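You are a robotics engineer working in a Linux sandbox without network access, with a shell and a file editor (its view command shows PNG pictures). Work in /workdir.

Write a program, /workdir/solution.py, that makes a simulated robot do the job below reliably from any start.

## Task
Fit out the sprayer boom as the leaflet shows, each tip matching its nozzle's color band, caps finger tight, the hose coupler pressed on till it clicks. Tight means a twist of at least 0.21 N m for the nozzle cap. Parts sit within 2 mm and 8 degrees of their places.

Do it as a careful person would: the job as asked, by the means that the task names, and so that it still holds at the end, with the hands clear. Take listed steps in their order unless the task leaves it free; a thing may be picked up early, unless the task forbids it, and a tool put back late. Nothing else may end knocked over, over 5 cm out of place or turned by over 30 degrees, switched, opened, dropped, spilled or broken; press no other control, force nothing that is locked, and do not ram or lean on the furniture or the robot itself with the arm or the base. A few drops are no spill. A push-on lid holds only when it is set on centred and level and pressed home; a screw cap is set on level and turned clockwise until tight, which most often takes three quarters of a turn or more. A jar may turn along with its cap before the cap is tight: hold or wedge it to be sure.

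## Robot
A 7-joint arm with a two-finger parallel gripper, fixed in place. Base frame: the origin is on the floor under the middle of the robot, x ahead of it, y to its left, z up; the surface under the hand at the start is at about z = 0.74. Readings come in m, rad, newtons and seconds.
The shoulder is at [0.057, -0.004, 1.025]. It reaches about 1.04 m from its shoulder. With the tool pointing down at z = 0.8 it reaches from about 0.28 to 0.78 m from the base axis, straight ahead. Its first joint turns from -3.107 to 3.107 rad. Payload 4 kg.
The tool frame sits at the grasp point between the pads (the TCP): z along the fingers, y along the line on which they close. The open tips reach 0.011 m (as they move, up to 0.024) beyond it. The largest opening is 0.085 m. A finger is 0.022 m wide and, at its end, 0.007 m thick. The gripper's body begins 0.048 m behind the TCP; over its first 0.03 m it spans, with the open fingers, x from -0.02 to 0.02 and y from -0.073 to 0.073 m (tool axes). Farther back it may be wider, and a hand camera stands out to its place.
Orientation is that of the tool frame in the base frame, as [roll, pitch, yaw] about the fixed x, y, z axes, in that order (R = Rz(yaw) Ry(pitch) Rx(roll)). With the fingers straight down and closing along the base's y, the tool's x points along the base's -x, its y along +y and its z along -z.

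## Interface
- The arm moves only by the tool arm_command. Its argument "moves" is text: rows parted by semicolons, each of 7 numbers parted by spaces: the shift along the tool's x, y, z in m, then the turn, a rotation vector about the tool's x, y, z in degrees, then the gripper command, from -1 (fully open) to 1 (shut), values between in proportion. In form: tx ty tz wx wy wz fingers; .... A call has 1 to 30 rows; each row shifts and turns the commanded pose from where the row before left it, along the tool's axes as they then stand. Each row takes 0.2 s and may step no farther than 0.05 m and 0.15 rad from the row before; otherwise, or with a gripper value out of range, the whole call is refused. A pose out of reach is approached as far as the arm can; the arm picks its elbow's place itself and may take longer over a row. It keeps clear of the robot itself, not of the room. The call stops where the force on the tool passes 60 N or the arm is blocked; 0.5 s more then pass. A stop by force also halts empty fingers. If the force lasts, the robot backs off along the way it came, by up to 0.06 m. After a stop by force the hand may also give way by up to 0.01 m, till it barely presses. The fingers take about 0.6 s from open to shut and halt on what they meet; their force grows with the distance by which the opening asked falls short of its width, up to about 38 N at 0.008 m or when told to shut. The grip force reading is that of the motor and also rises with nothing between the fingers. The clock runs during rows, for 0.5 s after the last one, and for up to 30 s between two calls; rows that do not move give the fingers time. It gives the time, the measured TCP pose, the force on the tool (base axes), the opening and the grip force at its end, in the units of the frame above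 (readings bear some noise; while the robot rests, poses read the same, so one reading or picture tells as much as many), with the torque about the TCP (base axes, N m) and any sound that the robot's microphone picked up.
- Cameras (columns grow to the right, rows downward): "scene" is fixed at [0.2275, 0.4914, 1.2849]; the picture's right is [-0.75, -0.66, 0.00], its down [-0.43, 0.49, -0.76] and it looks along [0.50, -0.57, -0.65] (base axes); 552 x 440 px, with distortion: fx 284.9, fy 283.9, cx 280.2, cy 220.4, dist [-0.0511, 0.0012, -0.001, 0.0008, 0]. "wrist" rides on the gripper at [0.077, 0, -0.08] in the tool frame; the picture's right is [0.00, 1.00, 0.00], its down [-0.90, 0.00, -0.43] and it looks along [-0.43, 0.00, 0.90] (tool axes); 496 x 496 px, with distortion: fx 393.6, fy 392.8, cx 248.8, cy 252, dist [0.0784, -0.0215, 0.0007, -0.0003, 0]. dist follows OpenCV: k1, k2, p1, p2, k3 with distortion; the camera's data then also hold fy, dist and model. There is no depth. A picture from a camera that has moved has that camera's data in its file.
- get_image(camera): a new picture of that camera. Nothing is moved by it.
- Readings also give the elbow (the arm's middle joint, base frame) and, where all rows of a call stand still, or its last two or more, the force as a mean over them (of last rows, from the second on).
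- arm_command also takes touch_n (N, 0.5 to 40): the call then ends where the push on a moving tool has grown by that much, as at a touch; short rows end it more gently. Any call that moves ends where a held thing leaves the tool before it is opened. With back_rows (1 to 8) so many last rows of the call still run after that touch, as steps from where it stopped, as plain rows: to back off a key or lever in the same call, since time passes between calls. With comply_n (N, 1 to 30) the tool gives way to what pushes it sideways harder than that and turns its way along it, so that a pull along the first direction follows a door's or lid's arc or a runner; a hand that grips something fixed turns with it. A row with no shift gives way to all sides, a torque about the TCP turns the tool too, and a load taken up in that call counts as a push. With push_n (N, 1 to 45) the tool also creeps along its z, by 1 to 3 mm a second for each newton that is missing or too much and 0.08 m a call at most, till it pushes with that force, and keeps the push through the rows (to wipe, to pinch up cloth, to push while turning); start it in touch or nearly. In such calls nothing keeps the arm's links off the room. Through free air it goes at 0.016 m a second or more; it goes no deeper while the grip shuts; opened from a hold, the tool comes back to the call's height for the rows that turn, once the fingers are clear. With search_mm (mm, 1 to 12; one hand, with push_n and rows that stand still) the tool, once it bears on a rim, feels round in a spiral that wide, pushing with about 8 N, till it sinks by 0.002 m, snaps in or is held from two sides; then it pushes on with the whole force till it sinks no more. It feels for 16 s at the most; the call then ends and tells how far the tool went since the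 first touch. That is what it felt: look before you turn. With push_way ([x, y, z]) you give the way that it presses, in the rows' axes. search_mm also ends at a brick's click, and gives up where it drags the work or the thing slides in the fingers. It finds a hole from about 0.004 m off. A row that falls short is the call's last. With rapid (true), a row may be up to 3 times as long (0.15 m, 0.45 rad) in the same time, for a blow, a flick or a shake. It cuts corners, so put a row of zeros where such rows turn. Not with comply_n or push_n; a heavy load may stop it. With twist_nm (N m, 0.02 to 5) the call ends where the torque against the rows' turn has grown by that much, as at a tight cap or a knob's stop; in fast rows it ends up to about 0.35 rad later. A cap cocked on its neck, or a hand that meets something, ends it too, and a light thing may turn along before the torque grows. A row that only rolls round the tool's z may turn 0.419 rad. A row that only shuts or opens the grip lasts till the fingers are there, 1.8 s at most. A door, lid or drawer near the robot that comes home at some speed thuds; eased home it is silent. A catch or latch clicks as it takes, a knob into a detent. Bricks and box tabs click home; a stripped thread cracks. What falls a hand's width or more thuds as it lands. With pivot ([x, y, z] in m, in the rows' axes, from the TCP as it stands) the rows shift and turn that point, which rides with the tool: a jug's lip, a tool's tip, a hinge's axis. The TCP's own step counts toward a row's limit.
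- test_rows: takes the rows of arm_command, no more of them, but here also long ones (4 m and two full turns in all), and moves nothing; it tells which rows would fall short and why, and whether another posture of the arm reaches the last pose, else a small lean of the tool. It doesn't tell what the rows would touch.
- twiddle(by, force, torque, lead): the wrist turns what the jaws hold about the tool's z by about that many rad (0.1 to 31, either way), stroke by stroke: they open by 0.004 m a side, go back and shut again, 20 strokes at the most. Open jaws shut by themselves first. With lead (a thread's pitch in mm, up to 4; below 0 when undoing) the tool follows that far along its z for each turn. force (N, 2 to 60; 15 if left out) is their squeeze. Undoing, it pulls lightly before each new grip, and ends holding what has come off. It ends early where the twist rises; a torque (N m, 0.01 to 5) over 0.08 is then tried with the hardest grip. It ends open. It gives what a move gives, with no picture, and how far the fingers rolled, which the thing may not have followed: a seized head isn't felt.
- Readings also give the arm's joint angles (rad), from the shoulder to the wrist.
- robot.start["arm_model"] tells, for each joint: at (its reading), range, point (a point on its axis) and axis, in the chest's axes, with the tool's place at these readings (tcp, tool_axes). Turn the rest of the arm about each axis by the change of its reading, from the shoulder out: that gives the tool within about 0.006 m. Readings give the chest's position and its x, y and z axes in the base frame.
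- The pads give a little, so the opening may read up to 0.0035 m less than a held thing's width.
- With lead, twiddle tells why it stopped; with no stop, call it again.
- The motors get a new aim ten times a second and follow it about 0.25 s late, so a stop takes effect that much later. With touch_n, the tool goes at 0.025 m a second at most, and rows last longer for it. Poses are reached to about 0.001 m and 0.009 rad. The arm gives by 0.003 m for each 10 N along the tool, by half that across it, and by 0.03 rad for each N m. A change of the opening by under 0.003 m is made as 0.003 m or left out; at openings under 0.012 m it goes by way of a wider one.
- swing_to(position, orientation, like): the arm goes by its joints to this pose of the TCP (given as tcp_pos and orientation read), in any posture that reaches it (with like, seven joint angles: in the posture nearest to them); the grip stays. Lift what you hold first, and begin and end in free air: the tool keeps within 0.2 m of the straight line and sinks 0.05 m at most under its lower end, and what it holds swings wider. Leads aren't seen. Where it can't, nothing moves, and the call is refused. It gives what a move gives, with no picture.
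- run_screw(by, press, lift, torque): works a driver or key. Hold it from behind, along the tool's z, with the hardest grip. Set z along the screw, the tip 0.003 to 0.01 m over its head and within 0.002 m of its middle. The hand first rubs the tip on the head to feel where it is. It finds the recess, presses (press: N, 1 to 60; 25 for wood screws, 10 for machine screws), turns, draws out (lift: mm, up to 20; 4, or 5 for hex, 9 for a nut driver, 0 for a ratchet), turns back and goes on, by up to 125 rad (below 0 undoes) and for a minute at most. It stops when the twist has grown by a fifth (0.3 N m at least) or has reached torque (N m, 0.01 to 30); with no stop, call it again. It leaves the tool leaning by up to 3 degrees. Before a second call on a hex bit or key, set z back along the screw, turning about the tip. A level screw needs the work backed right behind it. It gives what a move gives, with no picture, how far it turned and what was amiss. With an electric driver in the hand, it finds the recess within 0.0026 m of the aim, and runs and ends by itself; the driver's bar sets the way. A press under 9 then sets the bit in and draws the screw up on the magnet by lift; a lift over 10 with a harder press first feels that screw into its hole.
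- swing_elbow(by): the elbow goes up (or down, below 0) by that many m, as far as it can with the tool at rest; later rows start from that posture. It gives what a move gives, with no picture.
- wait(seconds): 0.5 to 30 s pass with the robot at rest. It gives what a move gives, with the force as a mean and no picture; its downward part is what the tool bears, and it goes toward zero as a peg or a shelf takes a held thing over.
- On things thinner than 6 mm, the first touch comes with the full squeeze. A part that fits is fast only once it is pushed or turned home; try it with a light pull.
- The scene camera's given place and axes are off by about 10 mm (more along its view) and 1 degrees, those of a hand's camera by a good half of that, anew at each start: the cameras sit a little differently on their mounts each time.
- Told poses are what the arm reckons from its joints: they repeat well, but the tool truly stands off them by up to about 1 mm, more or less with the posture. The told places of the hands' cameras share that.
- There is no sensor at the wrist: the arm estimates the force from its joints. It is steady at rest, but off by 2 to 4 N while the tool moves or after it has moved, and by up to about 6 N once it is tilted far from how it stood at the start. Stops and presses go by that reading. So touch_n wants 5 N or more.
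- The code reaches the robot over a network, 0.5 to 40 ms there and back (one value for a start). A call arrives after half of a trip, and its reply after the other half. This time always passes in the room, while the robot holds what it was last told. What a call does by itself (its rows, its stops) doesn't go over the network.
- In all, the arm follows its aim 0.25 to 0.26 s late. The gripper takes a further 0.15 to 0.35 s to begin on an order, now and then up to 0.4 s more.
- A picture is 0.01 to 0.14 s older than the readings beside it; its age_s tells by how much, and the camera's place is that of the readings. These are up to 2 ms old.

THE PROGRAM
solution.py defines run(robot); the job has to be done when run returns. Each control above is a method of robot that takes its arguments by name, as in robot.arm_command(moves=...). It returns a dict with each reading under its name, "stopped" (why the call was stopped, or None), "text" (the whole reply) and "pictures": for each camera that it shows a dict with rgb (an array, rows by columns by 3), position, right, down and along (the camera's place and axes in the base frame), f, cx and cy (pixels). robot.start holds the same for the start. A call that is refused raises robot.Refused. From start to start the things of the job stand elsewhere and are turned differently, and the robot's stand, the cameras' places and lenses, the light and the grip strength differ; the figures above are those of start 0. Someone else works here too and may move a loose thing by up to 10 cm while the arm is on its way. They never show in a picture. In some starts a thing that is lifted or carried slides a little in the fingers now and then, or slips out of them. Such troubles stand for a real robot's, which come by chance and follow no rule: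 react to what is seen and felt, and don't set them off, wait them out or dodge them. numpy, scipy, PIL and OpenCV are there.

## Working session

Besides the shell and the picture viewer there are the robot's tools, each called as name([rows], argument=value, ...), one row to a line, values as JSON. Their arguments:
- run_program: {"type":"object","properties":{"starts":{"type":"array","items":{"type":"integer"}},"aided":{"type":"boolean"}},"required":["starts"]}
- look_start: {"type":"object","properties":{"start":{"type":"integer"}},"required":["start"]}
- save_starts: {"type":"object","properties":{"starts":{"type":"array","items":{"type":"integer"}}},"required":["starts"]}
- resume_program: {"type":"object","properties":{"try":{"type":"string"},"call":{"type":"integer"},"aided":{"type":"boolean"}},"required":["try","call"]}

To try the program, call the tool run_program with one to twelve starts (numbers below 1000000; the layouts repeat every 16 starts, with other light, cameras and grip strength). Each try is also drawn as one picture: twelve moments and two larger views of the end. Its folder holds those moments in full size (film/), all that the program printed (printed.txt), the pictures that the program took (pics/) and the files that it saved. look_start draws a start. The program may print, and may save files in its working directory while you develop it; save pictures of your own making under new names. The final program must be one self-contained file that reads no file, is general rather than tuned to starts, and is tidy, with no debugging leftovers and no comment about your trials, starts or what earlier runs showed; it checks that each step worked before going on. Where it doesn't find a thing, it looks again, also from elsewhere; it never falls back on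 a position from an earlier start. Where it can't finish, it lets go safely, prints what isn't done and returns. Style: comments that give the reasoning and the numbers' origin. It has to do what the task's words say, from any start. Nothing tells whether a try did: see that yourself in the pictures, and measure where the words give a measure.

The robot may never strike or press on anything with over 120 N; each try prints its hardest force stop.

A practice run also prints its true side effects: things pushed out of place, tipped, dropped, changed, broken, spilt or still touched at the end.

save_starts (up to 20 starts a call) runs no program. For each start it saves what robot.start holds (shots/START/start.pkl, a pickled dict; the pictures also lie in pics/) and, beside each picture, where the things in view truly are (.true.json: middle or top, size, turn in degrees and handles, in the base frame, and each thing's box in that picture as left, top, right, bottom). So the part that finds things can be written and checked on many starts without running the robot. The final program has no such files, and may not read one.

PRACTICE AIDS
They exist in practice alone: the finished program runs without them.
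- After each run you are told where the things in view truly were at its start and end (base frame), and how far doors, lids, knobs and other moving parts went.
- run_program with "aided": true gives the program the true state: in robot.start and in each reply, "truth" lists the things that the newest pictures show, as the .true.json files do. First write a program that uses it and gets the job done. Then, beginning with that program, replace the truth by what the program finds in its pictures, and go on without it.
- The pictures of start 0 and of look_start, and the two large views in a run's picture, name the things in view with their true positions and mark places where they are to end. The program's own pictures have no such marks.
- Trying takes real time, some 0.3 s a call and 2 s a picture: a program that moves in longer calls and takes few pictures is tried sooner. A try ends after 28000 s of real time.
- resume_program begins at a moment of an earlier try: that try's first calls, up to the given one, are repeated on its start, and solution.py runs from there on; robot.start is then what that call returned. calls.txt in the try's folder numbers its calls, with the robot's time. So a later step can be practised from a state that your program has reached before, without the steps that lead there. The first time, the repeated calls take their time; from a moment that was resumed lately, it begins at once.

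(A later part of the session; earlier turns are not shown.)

```bash
cd /workdir && cmp solution.py fallback_054.py; cat src/10_base.py src/20_arm.py src/65_scout.py
```

```text
import collections
import contextlib
import functools
import itertools
import weakref

import cv2
import numpy as np
from scipy import ndimage
from scipy.optimize import least_squares
from scipy.spatial.transform import Rotation

MM = 1e-3
DEG = np.pi / 180
TURN = 2 * np.pi
UP = np.array([0.0, 0.0, 1.0])
TABLE_Z = 0.74            # as given; refined from the pictures of the boom
MAX_OPENING = 85 * MM


class Trouble(Exception):
    """A step that could not be done."""


# ---------------------------------------------------------------- geometry

def unit(v):
    return v / np.maximum(np.linalg.norm(v, axis=-1, keepdims=True), 1e-12)


def flat(v):
    return np.asarray(v, float) * [1, 1, 0]


def at_height(p, z):
    return np.array([p[0], p[1], z])


def apart(a, b):
    """Distance seen from above."""
    return np.linalg.norm(flat(a - b), axis=-1)


def direction(angle, slope=0.0):
    return np.array([np.cos(angle) * np.cos(slope), np.sin(angle) * np.cos(slope), np.sin(slope)])


def bearing(v):
    return np.arctan2(v[1], v[0])


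def wrap(angle, lowest=-np.pi):
    return (angle - lowest) % (2 * np.pi) + lowest


def ramp(value, zero, one):
    return np.clip((value - zero) / (one - zero), 0, 1)


def turn(rotvec):
    return cv2.Rodrigues(np.asarray(rotvec, float))[0]


def rotvec(matrix):
    return Rotation.from_matrix(matrix).as_rotvec()


def angle_between(a, b):
    return np.arctan2(np.linalg.norm(np.cross(a, b)), a @ b)


def swing(a, b):
    """The shortest turn (rotation vector) from direction a to direction b."""
    return unit(np.cross(a, b)) * angle_between(a, b)


def hand_axes(heading, lean=(0, 0, 0)):
    """Fingers down with the camera on the side `heading`, then turned by `lean`."""
    return turn(lean) @ turn(UP * heading) @ np.diag([1.0, -1.0, -1.0])


def pitched(heading, pitch):
    """Hand axes turned about the closing line; a positive pitch lowers the camera."""
    return hand_axes(heading, pitch * direction(heading + np.pi / 2))


def heading_and_lean(axes):
    lean = swing(-UP, axes[:, 2])
    return bearing(turn(-lean) @ axes[:, 0]), lean


def fingertip_reach(opening):
    """How far the tips stand beyond the TCP. Each finger swings on a 57.5 mm
    link, which gives the stated 11 mm when open and 24 mm when shut."""
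    return np.sqrt((57.5 * MM) ** 2 - (opening / 2 - 5.7 * MM) ** 2) - 33.1 * MM


# --------------------------------------------------------------------- arm

TOUCH = 8                 # N; the force reading wanders by up to 6 N in free air


class Arm:
    """Moves to absolute poses. Rows are steps from the commanded pose, which
    no reading tells, so it is kept here as aim_p and aim_axes."""

    # The last joint ends where the camera faces the robot, so headings are
    # counted from "camera outward" and never turned across that side.
    LOWEST_ROLL = -160 * DEG
    LEAST_STRETCH, MOST_STRETCH = 0.36, 0.975       # just inside the elbow's range

    def __init__(self, robot):
        self.robot = robot
        model = robot.start["arm_model"]
        joints = np.array(model["point"])
        self.shoulder = np.array(robot.start["chest position"]) + at_height(joints[0], joints[1, 2])
        self.upper_arm = np.linalg.norm(joints[3] - joints[1])
        self.forearm = np.linalg.norm(joints[5] - joints[3])
        self.hand = np.linalg.norm(model["tcp"] - joints[5])
        self.width = MAX_OPENING      # the opening asked
        self.clicked = False
        self._note(robot.start)
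        self.aim_here()

    def _note(self, reading):
        self.reading = reading
        self.p = np.array(reading["tcp_pos"])
        self.axes = Rotation.from_euler("xyz", reading["orientation"]).as_matrix()
        self.opening = reading["opening"]
        self.force = np.array(reading.get("mean force", reading["contact_force"]))
        self.clicked |= any(sound in (reading.get("heard") or "") for sound in ("snap", "click"))

    def aim_here(self):
        """Counts the next rows from the measured pose, as the robot does after a stop."""
        self.aim_p, self.aim_axes = self.p, self.axes

    def on_aim(self):
        """Whether the tool is where it was sent, to little over the stated 1 mm and 0.009 rad."""
        return np.linalg.norm(self.p - self.aim_p) < 1.5 * MM and np.linalg.norm(rotvec(self.axes.T @ self.aim_axes)) < 0.012

    def azimuth(self, p):
        return bearing(p - self.shoulder)

    def roll(self, p, heading):
        return wrap(heading - self.azimuth(p), self.LOWEST_ROLL)

    def stretch(self, p, axes):
        """Shoulder-to-wrist distance as a share of the straight arm's."""
        wrist = p - self.hand * axes[:, 2]
        return np.linalg.norm(wrist - self.shoulder) / (self.upper_arm + self.forearm)

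    def ease(self, p, axes):
        """How far a pose is from the arm's limits, with the elbow on top: under 0
        is too near, 1 is easy. The wrist bends by 117 degrees at most, and the
        joints beside it end at 175 degrees."""
        to_wrist = p - self.hand * axes[:, 2] - self.shoulder
        span = np.linalg.norm(to_wrist)
        side = unit(np.cross(UP, to_wrist))
        cosine = (self.forearm ** 2 + span ** 2 - self.upper_arm ** 2) / (2 * self.forearm * span)
        forearm = turn(side * np.arccos(np.clip(cosine, -1, 1))) @ to_wrist / span
        # Where the wrist is nearly straight, the elbow takes up a sideways lean.
        hinge, bend = np.cross(forearm, axes[:, 2]) + 0.3 * side, angle_between(forearm, axes[:, 2]) / DEG
        roll = max(angle_between(hinge, -axes[:, 1]), abs(self.roll(p, heading_and_lean(axes)[0]))) / DEG
        stretch = self.stretch(p, axes)
        return min(1, (self.MOST_STRETCH - stretch) / 0.04, (stretch - self.LEAST_STRETCH) / 0.04, (112 - bend) / 10,
                   (75 - angle_between(hinge, side) / DEG) / 20, (155 - roll) / 20)

    def within_reach(self, p, axes):
        """The pose, leaning outward or inward as little as the arm's length asks."""
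        about = np.cross(direction(self.azimuth(p)), UP)
        for _ in range(45):
            stretch = self.stretch(p, axes)
            if self.LEAST_STRETCH <= stretch <= self.MOST_STRETCH:
                break
            axes = turn(about * DEG * np.sign(stretch - self.LEAST_STRETCH)) @ axes
        return p, axes

    def follow(self, poses, **options):
        """Runs through the poses, in rows short enough to be taken. Returns
        whether all of them were run."""
        rows = []
        p, axes = self.aim_p, self.aim_axes
        for next_p, next_axes in poses:
            count = int(max(np.linalg.norm(next_p - p) / 0.048, np.linalg.norm(rotvec(axes.T @ next_axes)) / 0.145)) + 1
            for left in range(count, 0, -1):
                # The robot takes shifts in whole tenths of a millimetre; the next row makes up the rest.
                shift = np.round(axes.T @ (next_p - p) / left, 4)
                spin = np.round(rotvec(axes.T @ next_axes) / left / DEG, 2)
                p, axes = p + axes @ shift, axes @ turn(spin * DEG)
                numbers = [*shift, *spin, 1 - 2 * self.width / MAX_OPENING]
                rows.append((" ".join(f"{number:.4f}" for number in numbers), p, axes))
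        for first in range(0, len(rows), 30):
            batch = rows[first:first + 30]
            self._note(self.robot.arm_command(moves="; ".join(row[0] for row in batch), **options))
            _, self.aim_p, self.aim_axes = batch[-1]
            if self.reading["stopped"] or "out of reach" in self.reading["text"]:
                note("  STOP", self.reading["stopped"], self.reading["text"].split("]]")[-1].replace("\n", " ")[:150], self.p, self.force, self.reading["joint angles"])
                self.aim_here()
                return False
        return True

    def line(self, start, end, step=35 * MM, turn_step=0.12):
        """Poses along a straight line, turning the way that the wrist allows."""
        (p0, axes0), (p1, axes1) = start, end
        heading0, lean0 = heading_and_lean(axes0)
        heading1, lean1 = heading_and_lean(axes1)
        spin = (self.roll(p1, heading1) - self.roll(p0, heading0)
                + wrap(self.azimuth(p1) - self.azimuth(p0)))
        count = int(max(np.linalg.norm(p1 - p0) / step,
                        (abs(spin) + np.linalg.norm(lean1 - lean0)) / turn_step)) + 1
        return [(p0 + s * (p1 - p0), hand_axes(heading0 + s * spin, lean0 + s * (lean1 - lean0)))
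                for s in np.arange(1, count + 1) / count]

    def move(self, p, axes=None, step=35 * MM, **options):
        end = (p, self.aim_axes if axes is None else axes)
        poses = self.line((self.aim_p, self.aim_axes), end, step)
        # The extra row lets the arm come to rest before a picture is taken.
        return self.follow(poses + [end], **options)

    def feel_to(self, p, axes=None):
        """Moves gently, ending at a touch. Returns whether the way was free."""
        return self.move(p, axes, step=5 * MM, touch_n=TOUCH)

    def settle(self, p, axes, point, tolerance=0.5 * MM):
        """Comes down to a pose so that a point of the tool stands at its place.
        Friction in the joints swallows small corrections and scatters each
        landing by 0.25 mm, so it lands anew, corrected by half the error, till
        one is near enough. Returns whether the way was free."""
        aim = p
        for count in range(25):
            lift = 0 if count else 4 * MM
            way = [(aim + height * UP, axes) for height in (4 * MM, 4 * MM, (4 * MM + lift) / 2, lift, lift)]
            if not self.follow(self.line((self.aim_p, self.aim_axes), way[0], 5 * MM) + way[1:], touch_n=TOUCH):
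                return False
            error = p + lift * UP + axes @ point - self.p - self.axes @ point
            if count and np.linalg.norm(error / [tolerance, tolerance, 0.55 * MM]) < 1 + count / 12:
                break
            aim = aim + error * (0.5 if count else 1)
        note("   settle", count, error / MM)
        return True

    def set_opening(self, width):
        self.width = np.clip(width, 0, MAX_OPENING)
        self.follow([(self.aim_p, self.aim_axes)] * 2)

    def holds(self):
        """Empty jaws go on to the opening asked, which reads true to 0.5 mm, and rest there."""
        return self.opening > self.width + 0.6 * MM and self.reading["finger_force"] > 2

    def bear(self, force):
        """Steps toward pressing straight down with a force. The arm gives by at
        least 0.15 mm for each newton, so the step never goes too far."""
        self.move(self.aim_p + (self.force - force * UP) * 0.15 * MM)

    def elbow_up(self, p, heading):
        """Swings to a plumb pose in the posture with the elbow on top."""
        like = [self.azimuth(p), 0.3, 0.0, 1.5, 0.0, 1.3, self.roll(p, heading)]
        axes = hand_axes(heading)
        self._note(self.robot.swing_to(
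            position=p.tolist(), orientation=Rotation.from_matrix(axes).as_euler("xyz").tolist(),
            like=[float(q) for q in like]))
        self.aim_here()



# ----------------------------------------------------------------- looking

WOOD = np.array([0.72, 0.62, 0.485])      # the table's colour, by which the pictures are balanced


class Scout:
    """Moves the hand about the bench and finds things with its camera."""

    def __init__(self, robot):
        self.robot, self.arm = robot, Arm(robot)
        self.mount = Mount.told(robot.start["pictures"]["wrist"], self.arm.p, self.arm.axes)
        self.bench = None
        self.grip = None      # set while a part is held
        # A second look comes from elsewhere, past any glare or thing in the way.
        self.veers = itertools.cycle(np.array([0, 30, -30]) * DEG)
        self.pitches = itertools.cycle(np.array([0, -12]) * DEG)

    def snap(self):
        reading = self.robot.get_image(camera="wrist")
        keep(self, reading)
        return View(reading["pictures"]["wrist"], self.mount, self.arm.p, self.arm.axes, self.arm.opening)

    def travel(self, p, axes):
        """Goes up, across at the lowest height that is clear, and down. Loose
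        parts may stand anywhere, so all the table counts as a strainer high."""
        arm, bench = self.arm, self.bench
        blocks = np.vstack([bench.blocks(), block(bench.middle, bench.table + STRAINER.height, radius=2)])
        points = hand_points(max(arm.width, round(arm.opening, 3)))
        if self.grip:
            part = self.grip.part
            points = np.vstack([points, [part.at(height) + part.axes @ direction(angle) * radius
                                         for radius, height in part.shape.section for angle in range(6)]])
        for height in np.arange(max(arm.aim_p[2], p[2]), 1.3, 0.015):
            corners = [(arm.aim_p, arm.aim_axes), (at_height(arm.aim_p, height), arm.aim_axes),
                       (at_height(p, height), axes), (p, axes)]
            legs = [[arm.within_reach(*pose) for pose in arm.line(a, b) + [b]] for a, b in zip(corners, corners[1:])]
            if all(bench.clearance(q + points @ turned.T, blocks) > 15 * MM for q, turned in legs[1]):
                if not arm.follow(sum(legs, [])):
                    raise Trouble(f"a move ended early ({arm.reading['stopped']})")
                if not arm.on_aim():
                    arm.aim_here()
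                return
        raise Trouble("there is no clear way")

    def look(self, target, distance, heading, pitch):
        """A picture of a place, from the nearest pose to the wished one that is
        easy and clear; None if there is no such pose."""
        arm = self.arm
        blocks, points = self.bench.blocks(), hand_points(arm.width)
        outward = turn(2 * DEG * np.cross(direction(arm.azimuth(target)), UP))
        changes = itertools.product((0, 20, -20, 45, -45, 90, -90), (0, -10, 10, -20, 20), (0, 0.03, 0.07))
        for veer, nod, back in sorted(changes, key=lambda change: np.abs(change) @ [1 / 30, 1 / 10, 1 / 0.03]):
            axes = pitched(heading + veer * DEG, pitch + nod * DEG)
            sight = self.mount.place + (distance + back) * self.mount.axes[:, 2]
            for _ in range(20):
                if arm.stretch(target - axes @ sight, axes) > 0.95:
                    axes = outward @ axes
            p = target - axes @ sight
            if arm.ease(p, axes) > 0.3 and self.bench.clearance(p + points @ axes.T, blocks) > 18 * MM:
                self.travel(p, axes)
                return self.snap()
        return None

    def tour(self, sights, distance, pitch, opening=70 * MM):
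        """Pictures of several (target, heading) pairs."""
        self.arm.width = opening
        return list(filter(None, (self.look(target, distance, heading, pitch) for target, heading in sights)))

    def look_round(self, target, distance, pitch):
        azimuth = self.arm.azimuth(target) + next(self.veers)
        return self.tour([(target, azimuth + side * 110 * DEG) for side in (-1, 0, 1)], distance, pitch)

    def face_boom(self):
        """Finds the boom's plate in the scene picture and swings the arm toward it."""
        arm = self.arm
        arm.move(at_height(arm.p, 1.1))
        for aside in (0, 0.7, -0.7, 0):       # the arm itself may hide the plate
            picture = self.robot.get_image(camera="scene")["pictures"]["scene"]
            view = View(picture, Mount.told(picture))
            score, middle, heading = spot_plate([view], arm.shoulder, 0.95, 5 * MM, np.arange(0, 180, 3) * DEG)
            azimuth = arm.azimuth(middle) if score > GREEN_PLATE else aside
            arm.elbow_up(at_height(arm.shoulder + 0.4 * direction(azimuth), 1.08), azimuth)
            if score > GREEN_PLATE:
                return middle, heading
        raise Trouble("the boom is not to be seen")

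    def place_bench(self, views, span):
        """Corrects the plate's place by up to `span`, and finds the leaflet behind it."""
        headings = self.bench.heading + np.arange(-8, 8.1, 0.5) * DEG
        _, middle, heading = spot_plate(views, self.bench.middle, span, 2.5 * MM, headings)
        self.bench = Bench(middle, heading, self.arm.shoulder)
        self.bench.find_leaflet(views)

    def overview(self, veer):
        """Pictures along the boom and along the table before it."""
        for _ in range(2):
            bench, ahead = self.bench, bearing(self.bench.outward) + veer
            far = self.tour([(bench.at(along, 0.03), ahead) for along in np.linspace(-0.35, 0.35, 6)], 0.32, -25 * DEG)
            near = self.tour([(bench.at(along, -0.17), ahead - 2 * along) for along in np.linspace(0.36, -0.36, 7)],
                             0.3, 0)
            if not near:
                raise Trouble("the bench is out of reach")
            # Most of what the pictures show above the fingers is wood.
            self.mount.gains = WOOD / np.median([view.rgb[:300:4, ::4] for view in far + near], axis=(0, 1, 2))
            # The scene camera sees a far plate at a flat angle, which makes 0.1 m of its 1 or 2 degrees.
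            self.place_bench(far + near, 0.2)
            if apart(self.bench.middle, bench.middle) < 0.06:
                break
        return far, near

    def measure_boom(self, veer):
        """Looks over the bench, then closely at the boom, with the hand turned
        by `veer`. Returns the pictures if they showed the boom and the pads,
        by which the hand's camera is corrected."""
        self.bench = Bench(*self.face_boom(), self.arm.shoulder)
        far, near = self.overview(veer)
        ahead = bearing(self.bench.outward) + veer
        rounds = ((-110, (-0.9, 0, 0.9)), (0, (0.75, -0.75)), (110, (-0.9, 0, 0.9)))
        close = self.tour([(self.bench.at(along * NOZZLE_SPACING, 0, RIM_HEIGHT - 0.02), ahead + side * DEG)
                           for side, alongs in rounds for along in alongs], 0.2, 10 * DEG, opening=50 * MM)
        pad_views = near[::2] + close[::3]
        seek_pads(self.mount, pad_views)
        pads = fit([], pad_views, [0] * 6, reaches=(5, 3, 2, 1.5), mount=self.mount)
        note("pads", pads)
        self.place_bench(far + near, 0.03)
        stash("plate", self)
        if pads < GOOD_FIT or not self.bench.find_boom(close):
            return []
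        self.bench.find_leaflet(far + near)
        return far + near + close

    def survey(self):
        """Finds the boom, the leaflet, the rack and the parts."""
        told = self.mount
        for veer in (0, 20, -20):
            self.mount = Mount(told.place, told.axes)
            views = self.measure_boom(veer * DEG)
            if views:
                for shape, count in STOCK.items():
                    self.bench.find(shape, count, views, self.bench.grid(), [90, 0] if shape is COUPLER else [90])
                stash("survey", self)
                return
        raise Trouble("the nozzles are not to be seen")

    def search(self, shape, place):
        """Looks for one more part of a shape: round a place (a part is moved by
        up to 0.1 m), farther round it (a part may roll), then all over the bench."""
        bench = self.bench
        place = at_height(place, bench.table)
        azimuth, ahead = self.arm.azimuth(place), bearing(bench.outward)
        ring = [(place + 0.14 * direction(azimuth + k * 60 * DEG), azimuth) for k in range(6)]
        rows = [(bench.at(side * along, behind), ahead + side * 50 * DEG)
                for side, behind in ((1, 0.05), (-1, -0.12), (1, -0.26)) for along in np.linspace(-0.45, 0.45, 7)]
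        pitch = next(self.pitches)
        views = self.look_round(place, 0.27, pitch)
        for sights, span in (([], 0.16), (ring, 0.3), (rows, None)):
            views += self.tour(sights, 0.27, pitch)
            grid = table_grid(place, (span, span), 3 * MM, bench.table) if span else bench.grid()
            if self.spot(shape, views, grid, leaning=bool(sights)):
                # Close pictures tell a part from a look-alike, and show where it has come to rest.
                middle = bench.loose.pop().middle
                close = self.look_round(middle, 0.2, 0)
                if self.spot(shape, close, table_grid(middle, (0.05, 0.05), 3 * MM, bench.table), leaning=True):
                    stash("found", self, bench.loose[-1])
                    return
                views += close

    def spot(self, shape, views, grid, leaning):
        """Finds one more part as it rests on a flat top, or else `leaning` on something."""
        bench, count = self.bench, len(self.bench.parts(shape)) + 1
        return (bench.find(shape, count, views, grid, [90, -90, LYING_SLOPE[shape]])
                or leaning and bench.find(shape, count, views, grid, range(-70, 71, 20), most_spots=3))
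```

```bash
cd /workdir && cat src/50_bench.py
```

```text
# ------------------------------------------------------------------- bench

# The boom and the rack as measured in pictures; heights are above the table.
NOZZLE_SPACING = 0.19
RIM_HEIGHT, INLET_HEIGHT = 88 * MM, 74.7 * MM
PLATE_HALF, RACK_HALF = (0.24, 0.035), (0.125, 0.024)
PLATE_HEIGHT, RACK_HEIGHT, PEG_HEIGHT = 8 * MM, 18 * MM, 27 * MM
PEGS = np.array([-0.10, -0.06, -0.02])      # along the rack; its three holes mirror them
PIPE = Shape("pipe", [(0, -232, "steel"), (11, -232, "steel"), (11, 232, "steel"), (0, 232)])
BLOCK = Shape("block", [(0, 15, "black"), (18, 15, "black"), (18, 48, "black"), (0, 48)])
# The leaflet's stand: half its width, its height and how far it leans back.
LEAFLET_HALF, LEAFLET_HEIGHT, LEAFLET_LEAN = 0.21, 0.265, 0.135

# Patches of paint by which a shape is sighted: paint, radius and height in mm.
MARKS = {STRAINER: [("white", 8, 31), ("grey", 7, 16)], WASHER: [("orange", 9, 2)], CAP: [("black", 16, 8)],
         COUPLER: [("green", 15, 16), ("brass", 6, 41)], **{TIPS[colour]: [(colour, 8, 6)] for colour in COLOURS}}
# A lying part rests on its widest and its farthest edge, so its axis climbs by these degrees.
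LYING_SLOPE = {STRAINER: 7, CAP: 0, COUPLER: 0, WASHER: 0, **{tip: -15 for tip in TIPS.values()}}
STOCK = {**{tip: 1 for tip in TIPS.values()}, WASHER: 3, CAP: 3, COUPLER: 1, STRAINER: 3}
GREEN_PLATE = 0.3         # the plate scores about 0.5, since the pipe hides the rest of it
GOOD_FIT, SURE_FIT = 0.55, 0.75       # a real part fits with about 0.9, a look-alike seldom with 0.5


def sightings(paint, radius, views, masks, grid):
    """Where the views agree on a round patch of a paint, best first. `grid` is
    a level grid that is tried at several heights."""
    step = apart(grid[0, 0], grid[0, 1])
    spans = apart(table_grid(np.zeros(3), [int(2 * radius / step) * step] * 2, step, 0), np.zeros(3))
    disc, ring = spans < radius, (spans > 1.3 * radius) & (spans < 2 * radius)
    heights, scores = np.array([6, 15, 24, 32, 40]) * MM, []
    for height in heights:
        total, count = np.zeros(grid.shape[:2], np.float32), np.full(grid.shape[:2], 0.5, np.float32)
        for view, mask in zip(views, masks):
            pixels = view.project(grid + height * UP)
            seen = view.shows(pixels, mask)
            total[seen] += np.minimum(view.sample(pixels[seen], view.likeness(paint)), 1)
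            count += seen
        scores.append(cv2.filter2D(total / count, -1, disc / disc.sum() - ring / ring.sum()))
    score, level = np.max(scores, axis=0), np.argmax(scores, axis=0)
    peaks = (score == ndimage.maximum_filter(score, len(disc) // 2 + 2)) & (score > 0.1)
    spots = grid[peaks] + np.outer(heights[level[peaks]], UP)
    return spots[np.argsort(-score[peaks])]


def block(centre, top, half=(0, 0), heading=0.0, radius=0.0):
    """An obstacle: a rectangle widened by a radius, solid from its top down."""
    return [*centre[:2], heading, *half, radius, top]


class Bench:
    """What is known of the things on the table."""

    def __init__(self, middle, heading, shoulder):
        across = direction(heading + np.pi / 2)
        self.middle, self.outward = at_height(middle, TABLE_Z), across * np.sign(across @ (middle - shoulder))
        self.nozzles, self.inlet, self.leaflet, self.rack = {}, None, None, None
        self.hiders = []      # parts of the boom that may stand before a loose part
        self.loose = []
        self.fitted = []
        self.masks = weakref.WeakKeyDictionary()

    @property
    def table(self):
        return self.middle[2]

    @property
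    def heading(self):
        return bearing(self.outward) + np.pi / 2

    def at(self, along, behind=0.0, height=0.0):
        return self.middle + along * direction(self.heading) + behind * self.outward + height * UP

    def grid(self):
        return table_grid(self.at(0, -0.08), (0.54, 0.3), 3 * MM, self.table, self.heading)

    def find_boom(self, views):
        """Finds the three nozzles near their likely places, tells their bands'
        colours, and finds the inlet, which stands midway between two of them."""
        tries = {}
        for place, colour in itertools.product((-1, 0, 1), COLOURS):
            body = Body(NOZZLES[colour], self.at(place * NOZZLE_SPACING, 0, RIM_HEIGHT))
            near = [view for view in views if view.in_frame(view.project(body.p))]
            score = seek(body, near, 12 * MM, 1.5 * MM, heights=np.arange(-6, 7, 3) * MM)
            tries[place, colour] = score * painted(body, near), body
        order = max(itertools.permutations(COLOURS), key=lambda order: sum(tries[key][0] for key in zip((-1, 0, 1), order)))
        note("boom", np.array([score for score, _ in tries.values()]))
        self.nozzles = {colour: tries[place, colour][1] for place, colour in zip((-1, 0, 1), order)}
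        first, middle, last = (nozzle.p for nozzle in self.nozzles.values())
        self.inlet = max((Body(INLET, (middle + end) / 2 + (INLET_HEIGHT - RIM_HEIGHT) * UP) for end in (first, last)),
                         key=lambda body: painted(body, views))
        return self.settle_boom(views)

    def settle_boom(self, views):
        """Fits nozzles, inlet and the hand's camera together."""
        seats = [*self.nozzles.values(), self.inlet]
        quality = fit(seats, views, [3, 3, 3, 0, 0, 0], mount=views[0].mount)
        ends = sorted((nozzle.p for nozzle in self.nozzles.values()), key=lambda p: p @ direction(self.heading))
        self.middle = np.mean(ends, axis=0) - RIM_HEIGHT * UP
        self.outward = unit(np.cross(ends[2] - ends[0], UP))
        self.model_boom()
        off = max(np.linalg.norm(p - self.at(k * NOZZLE_SPACING, 0, RIM_HEIGHT)) for k, p in zip((-1, 0, 1), ends))
        return quality > GOOD_FIT and off < 3 * MM

    def model_boom(self):
        seats = [*self.nozzles.values(), self.inlet]
        self.hiders = [*seats, Body(PIPE, self.at(0, 0, 30.5 * MM), direction(self.heading)),
                       *(Body(BLOCK, at_height(seat.p, self.table)) for seat in seats),
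                       *(Body(BLOCK, self.at(along)) for along in (-0.142, 0.142))]

    def find_leaflet(self, views):
        """Looks for the foot of its page: a line with white above it and none before or beside it."""
        side = np.linspace(-LEAFLET_HALF + 0.01, LEAFLET_HALF - 0.01, 21)
        page = [(u, rise * LEAFLET_LEAN, rise * LEAFLET_HEIGHT) for u in side for rise in (0.03, 0.15)]
        around = ([(u, -gap, 0) for u in side for gap in (0.008, 0.03)]
                  + [(u * (LEAFLET_HALF + 0.015), rise * LEAFLET_LEAN, rise * LEAFLET_HEIGHT)
                     for u in (-1, 1) for rise in (0.03, 0.07, 0.11, 0.15)])
        signs = np.repeat([1, -1], [len(page), len(around)])
        feet = table_grid(self.at(0, 0.14), (0.25, 0.1), 8 * MM, self.table, self.heading)[:, ::2].reshape(-1, 3)
        best = 0.5
        for heading in self.heading + np.pi + np.arange(-30, 31, 2) * DEG:
            points = feet[:, None] + np.array(page + around) @ turn(UP * heading).T
            votes, count = np.zeros(points.shape[:2]), np.full(points.shape[:2], 0.1)
            for view in views:
                pixels = view.project(points)
                seen = view.shows(pixels)
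                votes += seen * np.sign(view.sample(pixels, view.likeness("white")) - 0.4)
                count += seen
            score = (votes / count * signs).mean(axis=1)
            if score.max() > best:
                best, self.leaflet = score.max(), (feet[score.argmax()], heading)
        note("leaflet", best)

    def find_rack(self, views):
        """Places the rack by a washer on its peg and the three dark holes."""
        pegged = [part.p for part in self.loose if self.on_peg(part)]
        best = 0.0
        for heading, peg in itertools.product(np.arange(0, 360, 1.5) * DEG, PEGS if pegged else ()):
            way, across = direction(heading), direction(heading + np.pi / 2)
            centre = at_height(pegged[0] - peg * way, self.table + RACK_HEIGHT)
            if all(apart(centre + np.outer(PEGS, way), p).min() < 3 * MM for p in pegged):
                points = centre - np.outer(PEGS, way) + np.outer([0, -11 * MM, 11 * MM], across)[:, None]
                depth, count = np.zeros(3), np.full(3, 0.1)
                for view in views:
                    dark, seen = view.sample(view.project(points), view.likeness("black")), view.sees(points[0])
                    depth, count = depth + seen * (dark[0] - dark[1:].max(axis=0)), count + seen
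                if np.median(depth / count) > best:
                    best, self.rack = np.median(depth / count), (centre, heading)

    def mask(self, view):
        """Where a view shows fingers, boom or leaflet, whose paints are also those of parts."""
        if view not in self.masks:
            ends = view.far_points.reshape(-1, 3)
            blocked = np.any([body.hides(view.eye, ends) for body in self.hiders], axis=0)
            if self.leaflet:
                foot, heading = self.leaflet
                page = [LEAFLET_HALF * direction(heading),
                        LEAFLET_LEAN * direction(heading + np.pi / 2) + LEAFLET_HEIGHT * UP]
                u, v, w = np.linalg.solve(np.stack([*page, foot - view.eye], axis=1), (ends - view.eye).T)
                blocked |= (abs(u) < w) & (v > 0) & (v < w)
            self.masks[view] = view.finger_mask + blocked.reshape(view.finger_mask.shape)
        return self.masks[view]

    def floor(self, p, below=np.inf):
        """Height of the top at p: table, plate or rack."""
        blocks = np.array(self.floors())
        return max([self.table, *blocks[(self.beside(p[None], blocks)[0] < 0) & (blocks[:, 6] < below), 6]])

    def supports(self, shape, p):
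        """The heights on which a part at about p may rest; the rack is light and may have shifted."""
        floors = {self.floor(p + 7 * MM * direction(k * np.pi / 2)) for k in range(4)}
        return floors | ({self.table + PEG_HEIGHT} if shape is WASHER else set())

    def on_peg(self, part):
        return part.shape is WASHER and part.p[2] > self.table + RACK_HEIGHT + 4 * MM

    def floors(self):
        plate = [block(self.middle, self.table + PLATE_HEIGHT, PLATE_HALF, self.heading)]
        return plate + ([block(self.rack[0], self.table + RACK_HEIGHT, RACK_HALF, self.rack[1])] if self.rack else [])

    def blocks(self, without=()):
        """All obstacles; the sizes are those measured in pictures."""
        blocks = self.floors() + [block(self.middle, self.table + top * MM, (0.232, half * MM), self.heading)
                                  for half, top in ((11, 36), (9.5, 38.5), (7.5, 41.5))]        # the round pipe
        for side in (-1, 1):
            blocks += [block(self.at(side * 0.142), self.table + 51 * MM, (0.015, 0.021), self.heading),    # clamp
                       block(self.at(side * 0.224), self.table + 43 * MM, (0.009, 0.013), self.heading),    # end plug
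                       block(self.at(side * 0.228), self.table + 12 * MM, (0.004, 0.029), self.heading)]    # bolts
        for seat in [*self.nozzles.values(), self.inlet] if self.inlet else []:
            blocks += [block(seat.p, self.table + 47 * MM, (0.015, 0.0175), self.heading),     # saddle
                       block(seat.p, seat.p[2], radius=seat.shape.radius)]
        if not self.inlet:
            blocks.append(block(self.middle, self.table + RIM_HEIGHT, (0.25, 0.05), self.heading))
        if self.rack:
            blocks += [block(self.rack[0] + peg * direction(self.rack[1]), self.table + 32 * MM, radius=6 * MM) for peg in PEGS
                       if all(apart(self.rack[0] + peg * direction(self.rack[1]), part.p) > 5 * MM for part in without)]
        # Till the leaflet is found it may stand anywhere behind the plate.
        foot, heading = self.leaflet or (self.at(0, PLATE_HALF[1]), self.heading + np.pi)
        half = LEAFLET_HALF + (0.02 if self.leaflet else 0.3)
        for rise in np.arange(8) / 8:
            centre = foot + (rise * LEAFLET_LEAN + 0.095) * direction(heading + np.pi / 2)
            blocks.append(block(centre, self.table + (rise + 1 / 8) * LEAFLET_HEIGHT, (half, 0.1), heading))
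        for part in self.loose + self.fitted:
            if part not in without:
                radius, half, upright = part.shape.radius, part.shape.height / 2, abs(part.axis[2]) > 0.8
                blocks.append(block(part.middle, part.middle[2] + half, radius=radius) if upright else
                              block(part.middle, part.middle[2] + radius, (half, radius), bearing(part.axis)))
        return np.array(blocks)

    @staticmethod
    def beside(points, blocks):
        """How far each point lies outside each block, seen from above."""
        x, y, heading, length, width, radius, _ = blocks.T
        dx, dy = points[:, :1] - x, points[:, 1:2] - y
        along = abs(dx * np.cos(heading) + dy * np.sin(heading)) - length
        across = abs(dy * np.cos(heading) - dx * np.sin(heading)) - width
        return np.where((along > 0) & (across > 0), np.hypot(along, across), np.maximum(along, across)) - radius

    def clearance(self, points, blocks):
        """The least gap between points and blocks, counted up to 30 mm."""
        least = 30 * MM
        for first in range(0, len(points), 200):
            some = points[first:first + 200]
            centre = some.mean(axis=0)
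            near = blocks[(self.beside(centre[None], blocks)[0] < apart(some, centre).max() + least)
                          & (blocks[:, 6] > some[:, 2].min() - least)]
            least = np.maximum(self.beside(some, near), some[:, 2:] - near[:, 6]).min(initial=least)
        return least

    def near(self, p, without=()):
        """The bodies that may hide something at p."""
        return [body for body in self.hiders + self.loose + self.fitted if body not in without
                and (abs((p - body.p) @ self.outward) if body.shape is PIPE else apart(body.p, p)) < 0.08]

    def identify(self, shape, height, spot, views, axes):
        """The best of several attitudes for a part whose point at `height` was
        sighted at `spot`, with the quality of its fit."""
        others = self.near(spot)
        views = [view for view in views if view.sees(spot[None])[0]
                 and not any(body.hides(view.eye, spot[None])[0] for body in others)]
        views = sorted(views, key=lambda view: np.linalg.norm(view.eye - spot))[:4]
        if len(views) < 2:
            return 0.0, None
        tries = []
        for axis, floor in itertools.product(axes, self.supports(shape, spot)):
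            body = Body(shape, spot - height * axis, axis)
            body.p[2] += floor - body.bottom
            tries.append((seek(body, views[:3], 7.5 * MM, 1.5 * MM), body))
        tries.sort(key=lambda entry: -entry[0])
        best = (0.0, None)
        for score, body in tries[:3]:
            if score > max(0.3, 0.85 * tries[0][0]):
                spread = [3, 3, 2] + [8 * body.lying] * 3
                quality = fit([body], views, spread, others=others, reaches=(3, 2, 1.5)) * painted(body, views, others)
                best = max(best, (quality, body), key=lambda entry: entry[0])
        quality, body = best
        if body and shape is CAP and len(axes) > 1:
            # The open end shows more faintly than the top, by about 0.1.
            ways = [Body(HOLLOW_CAP, body.p, body.axis), Body(HOLLOW_CAP, body.at(CAP.height), -body.axis)]
            way = max(ways, key=lambda way: seek(way, views, 0) - 0.05 * way.axis[2])
            body = Body(CAP, way.p, way.axis)
        return quality, body

    def find(self, shape, count, views, grid, slopes, most_spots=12):
        """Adds parts of a shape on the grid to the loose ones, and returns whether
        `count` are known then. Their axes may climb by any of `slopes` degrees."""
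        axes = [direction(yaw, slope) for slope in np.array(slopes) * DEG if slope >= 0 or shape is not WASHER
                for yaw in np.linspace(0, 2 * np.pi, int(23 * np.cos(slope)) + 1, endpoint=False)]
        masks = [self.mask(view) for view in views]

        def wanted(p):
            return (len(self.parts(shape)) < count
                    and all(apart(part.middle, p) > part.shape.radius + 3 * MM for part in self.loose))

        doubtful = []
        for paint, radius, height in MARKS[shape]:
            spots = filter(wanted, sightings(paint, radius * MM, views, masks, grid))
            for spot in itertools.islice(spots, most_spots):
                quality, body = self.identify(shape, height * MM, spot, views, axes)
                note("find", shape.name, spot, quality, body and body.axis)
                if quality > SURE_FIT:
                    self.loose.append(self.rested(body))
                elif quality > GOOD_FIT:
                    doubtful.append((quality, body))
        for _, body in sorted(doubtful, key=lambda entry: -entry[0]):
            if wanted(body.middle):
                self.loose.append(self.rested(body))
        if shape is WASHER and not self.rack:
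            self.find_rack(views)
        return len(self.parts(shape)) >= count

    def rested(self, body):
        """The body without the small errors of its fit: at the slope and the
        height at which such a part rests, where it is near them."""
        axis = -body.axis if body.shape is WASHER and body.axis[2] < 0 else body.axis      # both faces are alike
        slope = np.pi / 2 - angle_between(UP, axis)
        for usual in np.array([90, -90, LYING_SLOPE[body.shape]]) * DEG:
            slope = usual if abs(slope - usual) < 11 * DEG else slope
        axis = direction(bearing(axis), slope)
        rested = Body(body.shape, body.middle - axis * body.shape.height / 2, axis)
        gap = min((floor - rested.bottom for floor in self.supports(body.shape, body.middle)), key=abs)
        rested.p[2] += gap if abs(gap) < 3 * MM else 0
        return rested

    def parts(self, shape):
        return [part for part in self.loose if part.shape is shape]

    def fitted_on(self, seat):
        return [part for part in self.fitted if apart(part.p, seat.p) < 0.01]
```

```bash
cd /workdir && cat src/60_plan.py; cat exp_w13.py exp_log.py dbg.py
```

```text
# ------------------------------------------------------------------- grips

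# Cross sections (z, x from, x to, y from, y to) in mm: of a finger, from the
# middle of its pad's tip edge, and of the hand with its camera, from the TCP.
FINGER = [(0, -11, 11, 0, 8), (-8, -11, 11, 0, 13), (-36, -13, 13, 0, 27), (-38, -19.5, 19.5, 0, 28),
          (-50, -20, 20, 0, 34)]
HAND = [(-28, -22, 22, -58, 58), (-46, -24, 24, -77, 77), (-75, -26, 26, -78, 78), (-83, -68, 52, -72, 72),
        (-135, -68, 102, -55, 55), (-200, -58, 102, -58, 58), (-340, -60, 60, -60, 60)]
CAMERA = [(-60, 24, 128, -38, 38), (-140, 24, 128, -54, 54)]

# Where a part is gripped, in mm: its width, the height on it, and how far
# behind the fingertips that point lies. The pads do not fit into a nozzle, so
# small parts are held by the very tips; a washer squeezes out unless they span its edge.
HOLDS = {STRAINER: (17.3, 31, 3.8), WASHER: (17.5, 1.9, 2.5), CAP: (33.6, 10.5, 6.5), COUPLER: (31.4, 19, 9),
         **{tip: (12, 9.5, 3.8) for tip in TIPS.values()}}
# The body of a fallen tip lies too near the table, so that is taken by its collar.
FALLEN_HOLDS = {**HOLDS, **{tip: (17.6, 1.15, 3) for tip in TIPS.values()}}
HOVER = 50 * MM           # from this far above, a part or seat is in sight and out of the fingers' shadow
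OFFSETS = np.array([0, 5, -5, 7.5, -7.5, 9.3, -9.3]) * MM       # of a part from the middle of the 22 mm wide pads
HEADING_STEP = 5 * DEG


def skin(sections, step):
    """Points about `step` mm apart on the first section and the sides."""
    sections = np.array(sections, float)
    points = []
    for a, b in zip(sections, sections[1:]):
        for z, x0, x1, y0, y1 in np.linspace(a, b, int((a[0] - b[0]) / (1.5 * step)) + 1, endpoint=False):
            xs, ys = (np.linspace(low, high, int((high - low) / step) + 2) for low, high in ((x0, x1), (y0, y1)))
            points += [(x, y, z) for x in xs for y in ys if z == sections[0, 0] or x in (x0, x1) or y in (y0, y1)]
    return np.array(points) * MM


@functools.lru_cache(maxsize=None)
def hand_points(opening):
    finger = skin(FINGER, 6) + [0, opening / 2, fingertip_reach(opening)]
    return np.concatenate([finger, finger * [1, -1, 1], skin(CAMERA, 18), skin(HAND, 18)])


def cheapest(options):
    return min(filter(None, options), key=lambda option: option.cost, default=None)


class Grip:
    """A way to hold a part: with the part upright, the hand is pitched by
    `pitch`, and the gripped point lies `offset` from the pads' middle line."""

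    def __init__(self, part, pitch, offset):
        self.width, height, depth = np.array((HOLDS if part.axis[2] > 0.7 else FALLEN_HOLDS)[part.shape]) * MM
        self.least_width = self.width
        self.point = np.array([offset, 0, fingertip_reach(self.width) - depth])
        axis = pitched(0, pitch).T @ UP
        self.part = Body(part.shape, self.point - height * axis, axis)      # in tool axes

    @property
    def pitch(self):
        return np.arctan2(-self.part.axis[0], -self.part.axis[2])

    def fits(self):
        """Whether the pads stay off any collar that is wider than the grip."""
        across = np.outer(np.linspace(-1, 1, 9), np.cross(self.part.axis, [0, 1, 0]))
        for radius, height in self.part.shape.section:
            if 2 * radius > self.width + MM:
                chord = self.part.at(height) + across * np.sqrt(radius ** 2 - self.width ** 2 / 4)
                if np.any((abs(chord[:, 0]) < 12 * MM) & (chord[:, 2] < fingertip_reach(self.width) + 0.8 * MM)):
                    return False
        return True

    def pose(self, body, heading):
        """The tool's pose when the part is where `body` is."""
        axes = body.carried().axes @ pitched(heading, self.pitch)
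        return body.p - axes @ self.part.p, axes

    def shut_on(self, part):
        """Notes where the part truly is in tool axes; shutting centres it between the pads."""
        self.part = Body(part.shape, part.p * [1, 0, 1], part.axis * [1, 0, 1])


class RoughGrip:
    """Holds a lying part askew or by its ends, where there is no room for a
    proper grip. It may turn between the pads, so it is only laid down elsewhere."""

    def __init__(self, part, pitch, offset, skew):
        length, radius = part.shape.height, part.shape.radius
        self.width = round(length * abs(np.sin(skew)) + 2 * radius * abs(np.cos(skew)), 4)
        self.least_width, self.pitch, self.skew = min(length, radius), pitch, skew
        self.point = np.array([offset, 0, fingertip_reach(self.least_width) - radius / 2])
        axis = pitched(skew, pitch)[0]
        self.part = Body(part.shape, self.point - length / 2 * axis, axis)

    def pose(self, body, heading):
        axes = pitched(heading + self.skew, self.pitch)
        return body.middle - axes @ self.point, axes

    def shut_on(self, _part):
        """Laying the part down needs no more exact place."""


class Stance:
    """The hand at a part: where it takes it or lets it go, `lift` above its place."""

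    def __init__(self, grip, body, heading, opening, lift, cost):
        self.grip, self.body, self.heading = grip, body, heading
        self.opening, self.lift, self.cost = opening, lift, cost

    def pose(self, above=0.0):
        p, axes = self.grip.pose(self.body, self.heading)
        return p + (self.lift + above) * UP, axes


Transfer = collections.namedtuple("Transfer", "cost take give")


class Planner:
    """Chooses grips that the arm can reach and that keep the hand off everything
    else. A cost of 1 weighs as much as leaning the hand by 15 degrees."""

    def __init__(self, arm, bench, mount):
        self.arm, self.bench, self.mount = arm, bench, mount
        self.failed = []      # poses from which a part could not be taken

    def stances(self, grip, body, giving=False, seat=None, without=()):
        """For each heading, clockwise through the wrist's range, a stance or None.
        The hand stays as much higher as its pads need to clear the table or the
        `seat`; only when `giving` may that be more than a trifle."""
        arm, bench = self.arm, self.bench
        floor = bench.floor(body.middle, below=body.bottom + 3 * MM)
        blocks = bench.blocks([body, *without])
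        blocks = blocks[blocks[:, 6] > floor + MM]
        own = apart(blocks[:, :3], seat.p) < 3 * MM if seat else np.zeros(len(blocks), bool)
        blocks, below = blocks[~own], blocks[own]
        if body.lying:
            headings = bearing(body.axis) + np.array([0, np.pi])        # the pads close level
        else:
            headings = arm.azimuth(body.p) + np.arange(36, -36, -1) * HEADING_STEP
        for heading in headings:
            p, axes = grip.pose(body, heading)
            ease = min(arm.ease(p, axes), arm.ease(p + HOVER * UP, axes))
            shut = p + hand_points(grip.least_width) @ axes.T
            lift = max(0, floor + 0.1 * MM - shut[:, 2].min())
            if ease < 0 or lift > (8 if giving else 1) * MM:
                yield None
                continue
            lift = (below[:, 6] + 0.2 * MM - shut[:, 2:])[bench.beside(shut, below) < 0.5 * MM].max(initial=lift)
            eye = p + axes @ self.mount.place + HOVER * UP
            hidden = not giving and any(other.hides(eye, body.middle[None])[0] for other in bench.near(body.p, [body]))
            likeness = sum(ramp(np.linalg.norm(p - q) / 0.03 + np.linalg.norm(axes - turned), 1.5, 0)
                           for q, turned in self.failed)
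            cost = (1.5 * (1 - ease) + 2 * hidden + 2 * likeness + lift / (3 * MM)
                    + 0.1 * abs(arm.roll(p, heading_and_lean(axes)[0])))
            options = []
            # A narrower opening is the last resort in a tight place.
            for spare, penalty in ((12 * MM, 0), (7 * MM, 0.6), (4 * MM, 1.5)):
                gap = bench.clearance(p + lift * UP + hand_points(grip.width + spare) @ axes.T, blocks)
                if gap > 0:
                    tight = 3 * ramp(gap, 10 * MM, 0) ** 2 + 2 * ramp(gap, 2 * MM, 0)
                    options.append(Stance(grip, body, heading, grip.width + spare, lift, cost + penalty + tight))
                if not -4 * MM < gap < 6 * MM:
                    break
            yield cheapest(options)

    def grips(self, part, goal):
        """The grips that serve both attitudes, with their costs. The hand leans
        by 55 degrees at most: beyond that its body meets the table."""
        tilts = np.array([angle_between(UP, body.axis) for body in (part, goal)])
        for offset in OFFSETS:
            cost = (abs(offset) / (8 * MM)) ** 3
            for pitch, side in itertools.product(tilts.mean() + np.arange(-55, 56, 5) * DEG, (-1, 1)):
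                grip, lean = Grip(part, side * pitch, offset), abs(pitch - tilts).max()
                if pitch > -side * DEG and lean < 56 * DEG and grip.fits():
                    yield cost + lean / (15 * DEG), grip
            if part.lying and abs(goal.axis[2]) < 0.3:
                for pitch, skew in itertools.product(np.arange(-40, 41, 10) * DEG, np.arange(0, 180, 15) * DEG):
                    yield 2 + cost + abs(pitch) / (15 * DEG) + abs(np.sin(2 * skew)), RoughGrip(part, pitch, offset, skew)

    def transfer(self, part, goals, seat=None, without=()):
        """The easiest Transfer of a part to one of some goals of the same slope, or None."""
        best = None
        for cost, grip in sorted(self.grips(part, goals[0]), key=lambda entry: entry[0]) if goals else ():
            if best and cost > best.cost:
                break
            if part.lying and not any(self.stances(grip, part, without=without)):       # quick to rule out
                continue
            give = cheapest(stance for goal in goals for stance in self.stances(grip, goal, True, seat, [part, *without]))
            if give and (not best or cost + give.cost < best.cost):
                take = cheapest(self.stances(grip, part, without=without))
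                best = cheapest([best, take and Transfer(cost + take.cost + give.cost, take, give)])
        return best

    def free_spots(self):
        """Places on the table before the boom, the roomiest and easiest to reach first."""
        bench = self.bench
        spots = table_grid(bench.at(0, -0.14), (0.2, 0.06), 0.02, bench.table, bench.heading).reshape(-1, 3)
        room = np.minimum(bench.beside(spots, bench.blocks()).min(axis=1), 0.09)
        order = np.argsort(0.1 * abs(apart(spots, self.arm.shoulder) - 0.5) - room)
        chosen = []
        for spot in spots[order][room[order] > 0.035]:
            if all(apart(spot, other) > 0.07 for other in chosen):
                chosen.append(spot)
        return chosen[:3]

    @staticmethod
    def rests(shape, spot, slope):
        """A part on a spot, with its axis climbing by `slope` degrees, pointing all ways."""
        for yaw in range(0, 1 if slope == 90 else 360, 30):
            rest = Body(shape, spot, direction(yaw * DEG, slope * DEG))
            rest.p += flat(spot - rest.middle) + (spot[2] - rest.bottom) * UP
            yield rest

    def put_away(self, grip):
        """A stance that stands the held part on a free spot, else lays it there, or None."""
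        shape = grip.part.shape
        for slope, spot in itertools.product((90, LYING_SLOPE[shape]), self.free_spots()):
            stance = cheapest(stance for rest in self.rests(shape, spot, slope)
                              for stance in self.stances(grip, rest, giving=True))
            if stance:
                return stance
        return None

    def detour(self, part, goal, seat):
        """A Transfer to a free spot, or None. There the part is stood on its
        foot; else, if it is squat, let go at a slant from which it rights
        itself; else laid down so that it can be taken anew."""
        for slope in [90] + [65] * (part.shape not in (STRAINER, COUPLER)) + [LYING_SLOPE[part.shape]]:
            rests = [rest for spot in self.free_spots() for rest in self.rests(part.shape, spot, slope)]
            if slope < 45 and part.shape in (STRAINER, COUPLER):
                onward = filter(None, (self.transfer(rest, [goal], seat, [part]) for rest in rests))
                rests = [transfer.take.body for transfer in sorted(onward, key=lambda transfer: transfer.cost)[:6]]
            transfer = self.transfer(part, rests)
            if transfer:
                return transfer
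        return None

    def direct(self, part, goal, seat):
        """A Transfer straight to a seat, or None."""
        if part.axis[2] < 0.99 and part.shape not in (STRAINER, COUPLER):
            return None       # a squat part's attitude shows too vaguely for that
        # Off a flat top a washer can only be taken plumb. Where the hand has to
        # lean to reach the nozzle, the washer leans with it and goes in edge first.
        slopes = (90, 78, 66) if part.shape is WASHER else (90,)
        inward = self.arm.azimuth(goal.p) + np.pi
        goals = (Body(part.shape, goal.p, direction(inward, slope * DEG)) for slope in slopes)
        return next(filter(None, (self.transfer(part, [goal], seat) for goal in goals)), None)

    def stroke(self, cap, nozzle):
        """The run of stances for the best clockwise stroke on a cap."""
        runs = []
        for pitch in np.array([0, -10, 10, -20, 20, -28, 28, -35]) * DEG:
            stances = self.stances(Grip(cap, pitch, 0), cap, True, nozzle)
            groups = itertools.groupby(stances, lambda stance: bool(stance) and stance.cost < 2.2)
            runs += [list(run) for usable, run in groups if usable]
        if not runs:
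            raise Trouble("there is no room to turn the cap")
        return max(runs, key=lambda run: len(run) / (1 + abs(run[0].grip.pitch) / (30 * DEG)))

def fast_go(F, opening):
    F.arm.set_opening(opening); F.grip = None; F.rise()
Fitter.let_go = fast_go
_detour = Planner.detour
Planner.detour = lambda P, part, *a: None if P.bench.on_peg(part) else _detour(P, part, *a)

_let_go = Fitter.let_go
def let_go(F, opening):
    g = F.grip
    if not (g and g.part.shape is WASHER and F.held.p[2] > F.bench.table + 0.07): return _let_go(F, opening)
    seat = min(F.bench.nozzles.values(), key=lambda n: apart(n.p, F.held.p))
    def last(p):
        T = [t for t in KEPT[-1]["truth"] or [] if apart(np.array(t["centre"]), p) < 0.03]
        return [next((t for t in T if n in t["name"]), None) for n in ("washer", "strainer")]
    F.snap(); a = last(seat.p); stash("release", F, seat, F.held, np.zeros(3), "soft"); o = F.arm.opening
    _let_go(F, opening)
    F.snap(); b = last(seat.p); w = b[0]
    d = [int((y["yaw"] - x["yaw"] + 180) % 360 - 180) if x and y else None for x, y in zip(a, b)]
    note("NOZ", f"tilt{a[0] and a[0]['tilt']} z{a[0] and a[0]['centre'][2]} o{o / MM:.1f}", d, w and (np.round((w["centre"] - seat.p) / MM).astype(int).tolist(), w["tilt"]), b[1] and b[1]["centre"][2], len(KEPT) - 1)
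Fitter.let_go = let_go
Fitter.undone = lambda F: [s for s in F.steps if s.part not in F.bench.fitted and s.shape in (STRAINER, WASHER)]
Fitter.stand_back = lambda F: F.rise()

_let_go = Fitter.let_go
def let_go(F, opening):
    g = F.grip
    if not (g and g.part.shape is WASHER and F.held.p[2] > F.bench.table + 0.07): return _let_go(F, opening)
    seat = min(F.bench.nozzles.values(), key=lambda n: apart(n.p, F.held.p))
    def last(p):
        T = [t for t in KEPT[-1]["truth"] or [] if apart(np.array(t["centre"]), p) < 0.03]
        return [next((t for t in T if n in t["name"]), None) for n in ("washer", "strainer")]
    F.snap(); a = last(seat.p); stash("release", F, seat, F.held, np.zeros(3), "soft"); o = F.arm.opening
    _let_go(F, opening)
    F.snap(); b = last(seat.p); w = b[0]
    d = [int((y["yaw"] - x["yaw"] + 180) % 360 - 180) if x and y else None for x, y in zip(a, b)]
    note("NOZ", f"tilt{a[0] and a[0]['tilt']} z{a[0] and a[0]['centre'][2]} o{o / MM:.1f}", d, w and (np.round((w["centre"] - seat.p) / MM).astype(int).tolist(), w["tilt"]), b[1] and b[1]["centre"][2], len(KEPT) - 1)
Fitter.let_go = let_go


import os, pickle, time
np.set_printoptions(suppress=True, precision=4, linewidth=220)
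NOTES, KEPT, STASH, T0 = [], [], [], time.time()
LIVE = not os.path.exists('src')
def note(*a):
    s = " ".join(f"{x:.3f}" if isinstance(x, (float, np.floating)) else str(x) for x in a)
    NOTES.append(s)
    if LIVE:
        with open('log.txt', 'a') as f: print(s, file=f)
def plain(b): return b and (b.shape.name, b.p.copy(), b.axis.copy())
def state(F):
    B = F.bench
    return dict(mount=(F.mount.place, F.mount.axes, F.mount.gains), held=F.grip and plain(F.grip.part), wall=time.time() - T0, cpu=time.process_time(), t=F.arm.reading['t'],
                bench=B and dict(middle=B.middle, outward=B.outward, nozzles={k: plain(v) for k, v in B.nozzles.items()}, inlet=plain(B.inlet), leaflet=B.leaflet, rack=B.rack,
                                 loose=[plain(b) for b in B.loose], fitted=[plain(b) for b in B.fitted]))
def dump():
    if LIVE: pickle.dump((KEPT, STASH), open('kept.pkl', 'wb'))
def keep(F, r):
    import inspect
    KEPT.append(dict(cam={k: v for k, v in r['pictures']['wrist'].items() if k != 'rgb'}, p=F.arm.p, axes=F.arm.axes, opening=F.arm.opening, truth=r.get('truth'), keys=list(r),
                     q=F.arm.reading['joint angles'], who=[f.function for f in inspect.stack(0)[2:6]], **state(F)))
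    dump()
def stash(tag, F, *more):
    STASH.append(dict(tag=tag, n=len(KEPT), more=[plain(m) if isinstance(m, Body) else m for m in more], **state(F))); dump()
def print(*a, file=None):
    import builtins
    if file or not LIVE: builtins.print(*a, file=file)
    else: note("PRINT", *a)
```

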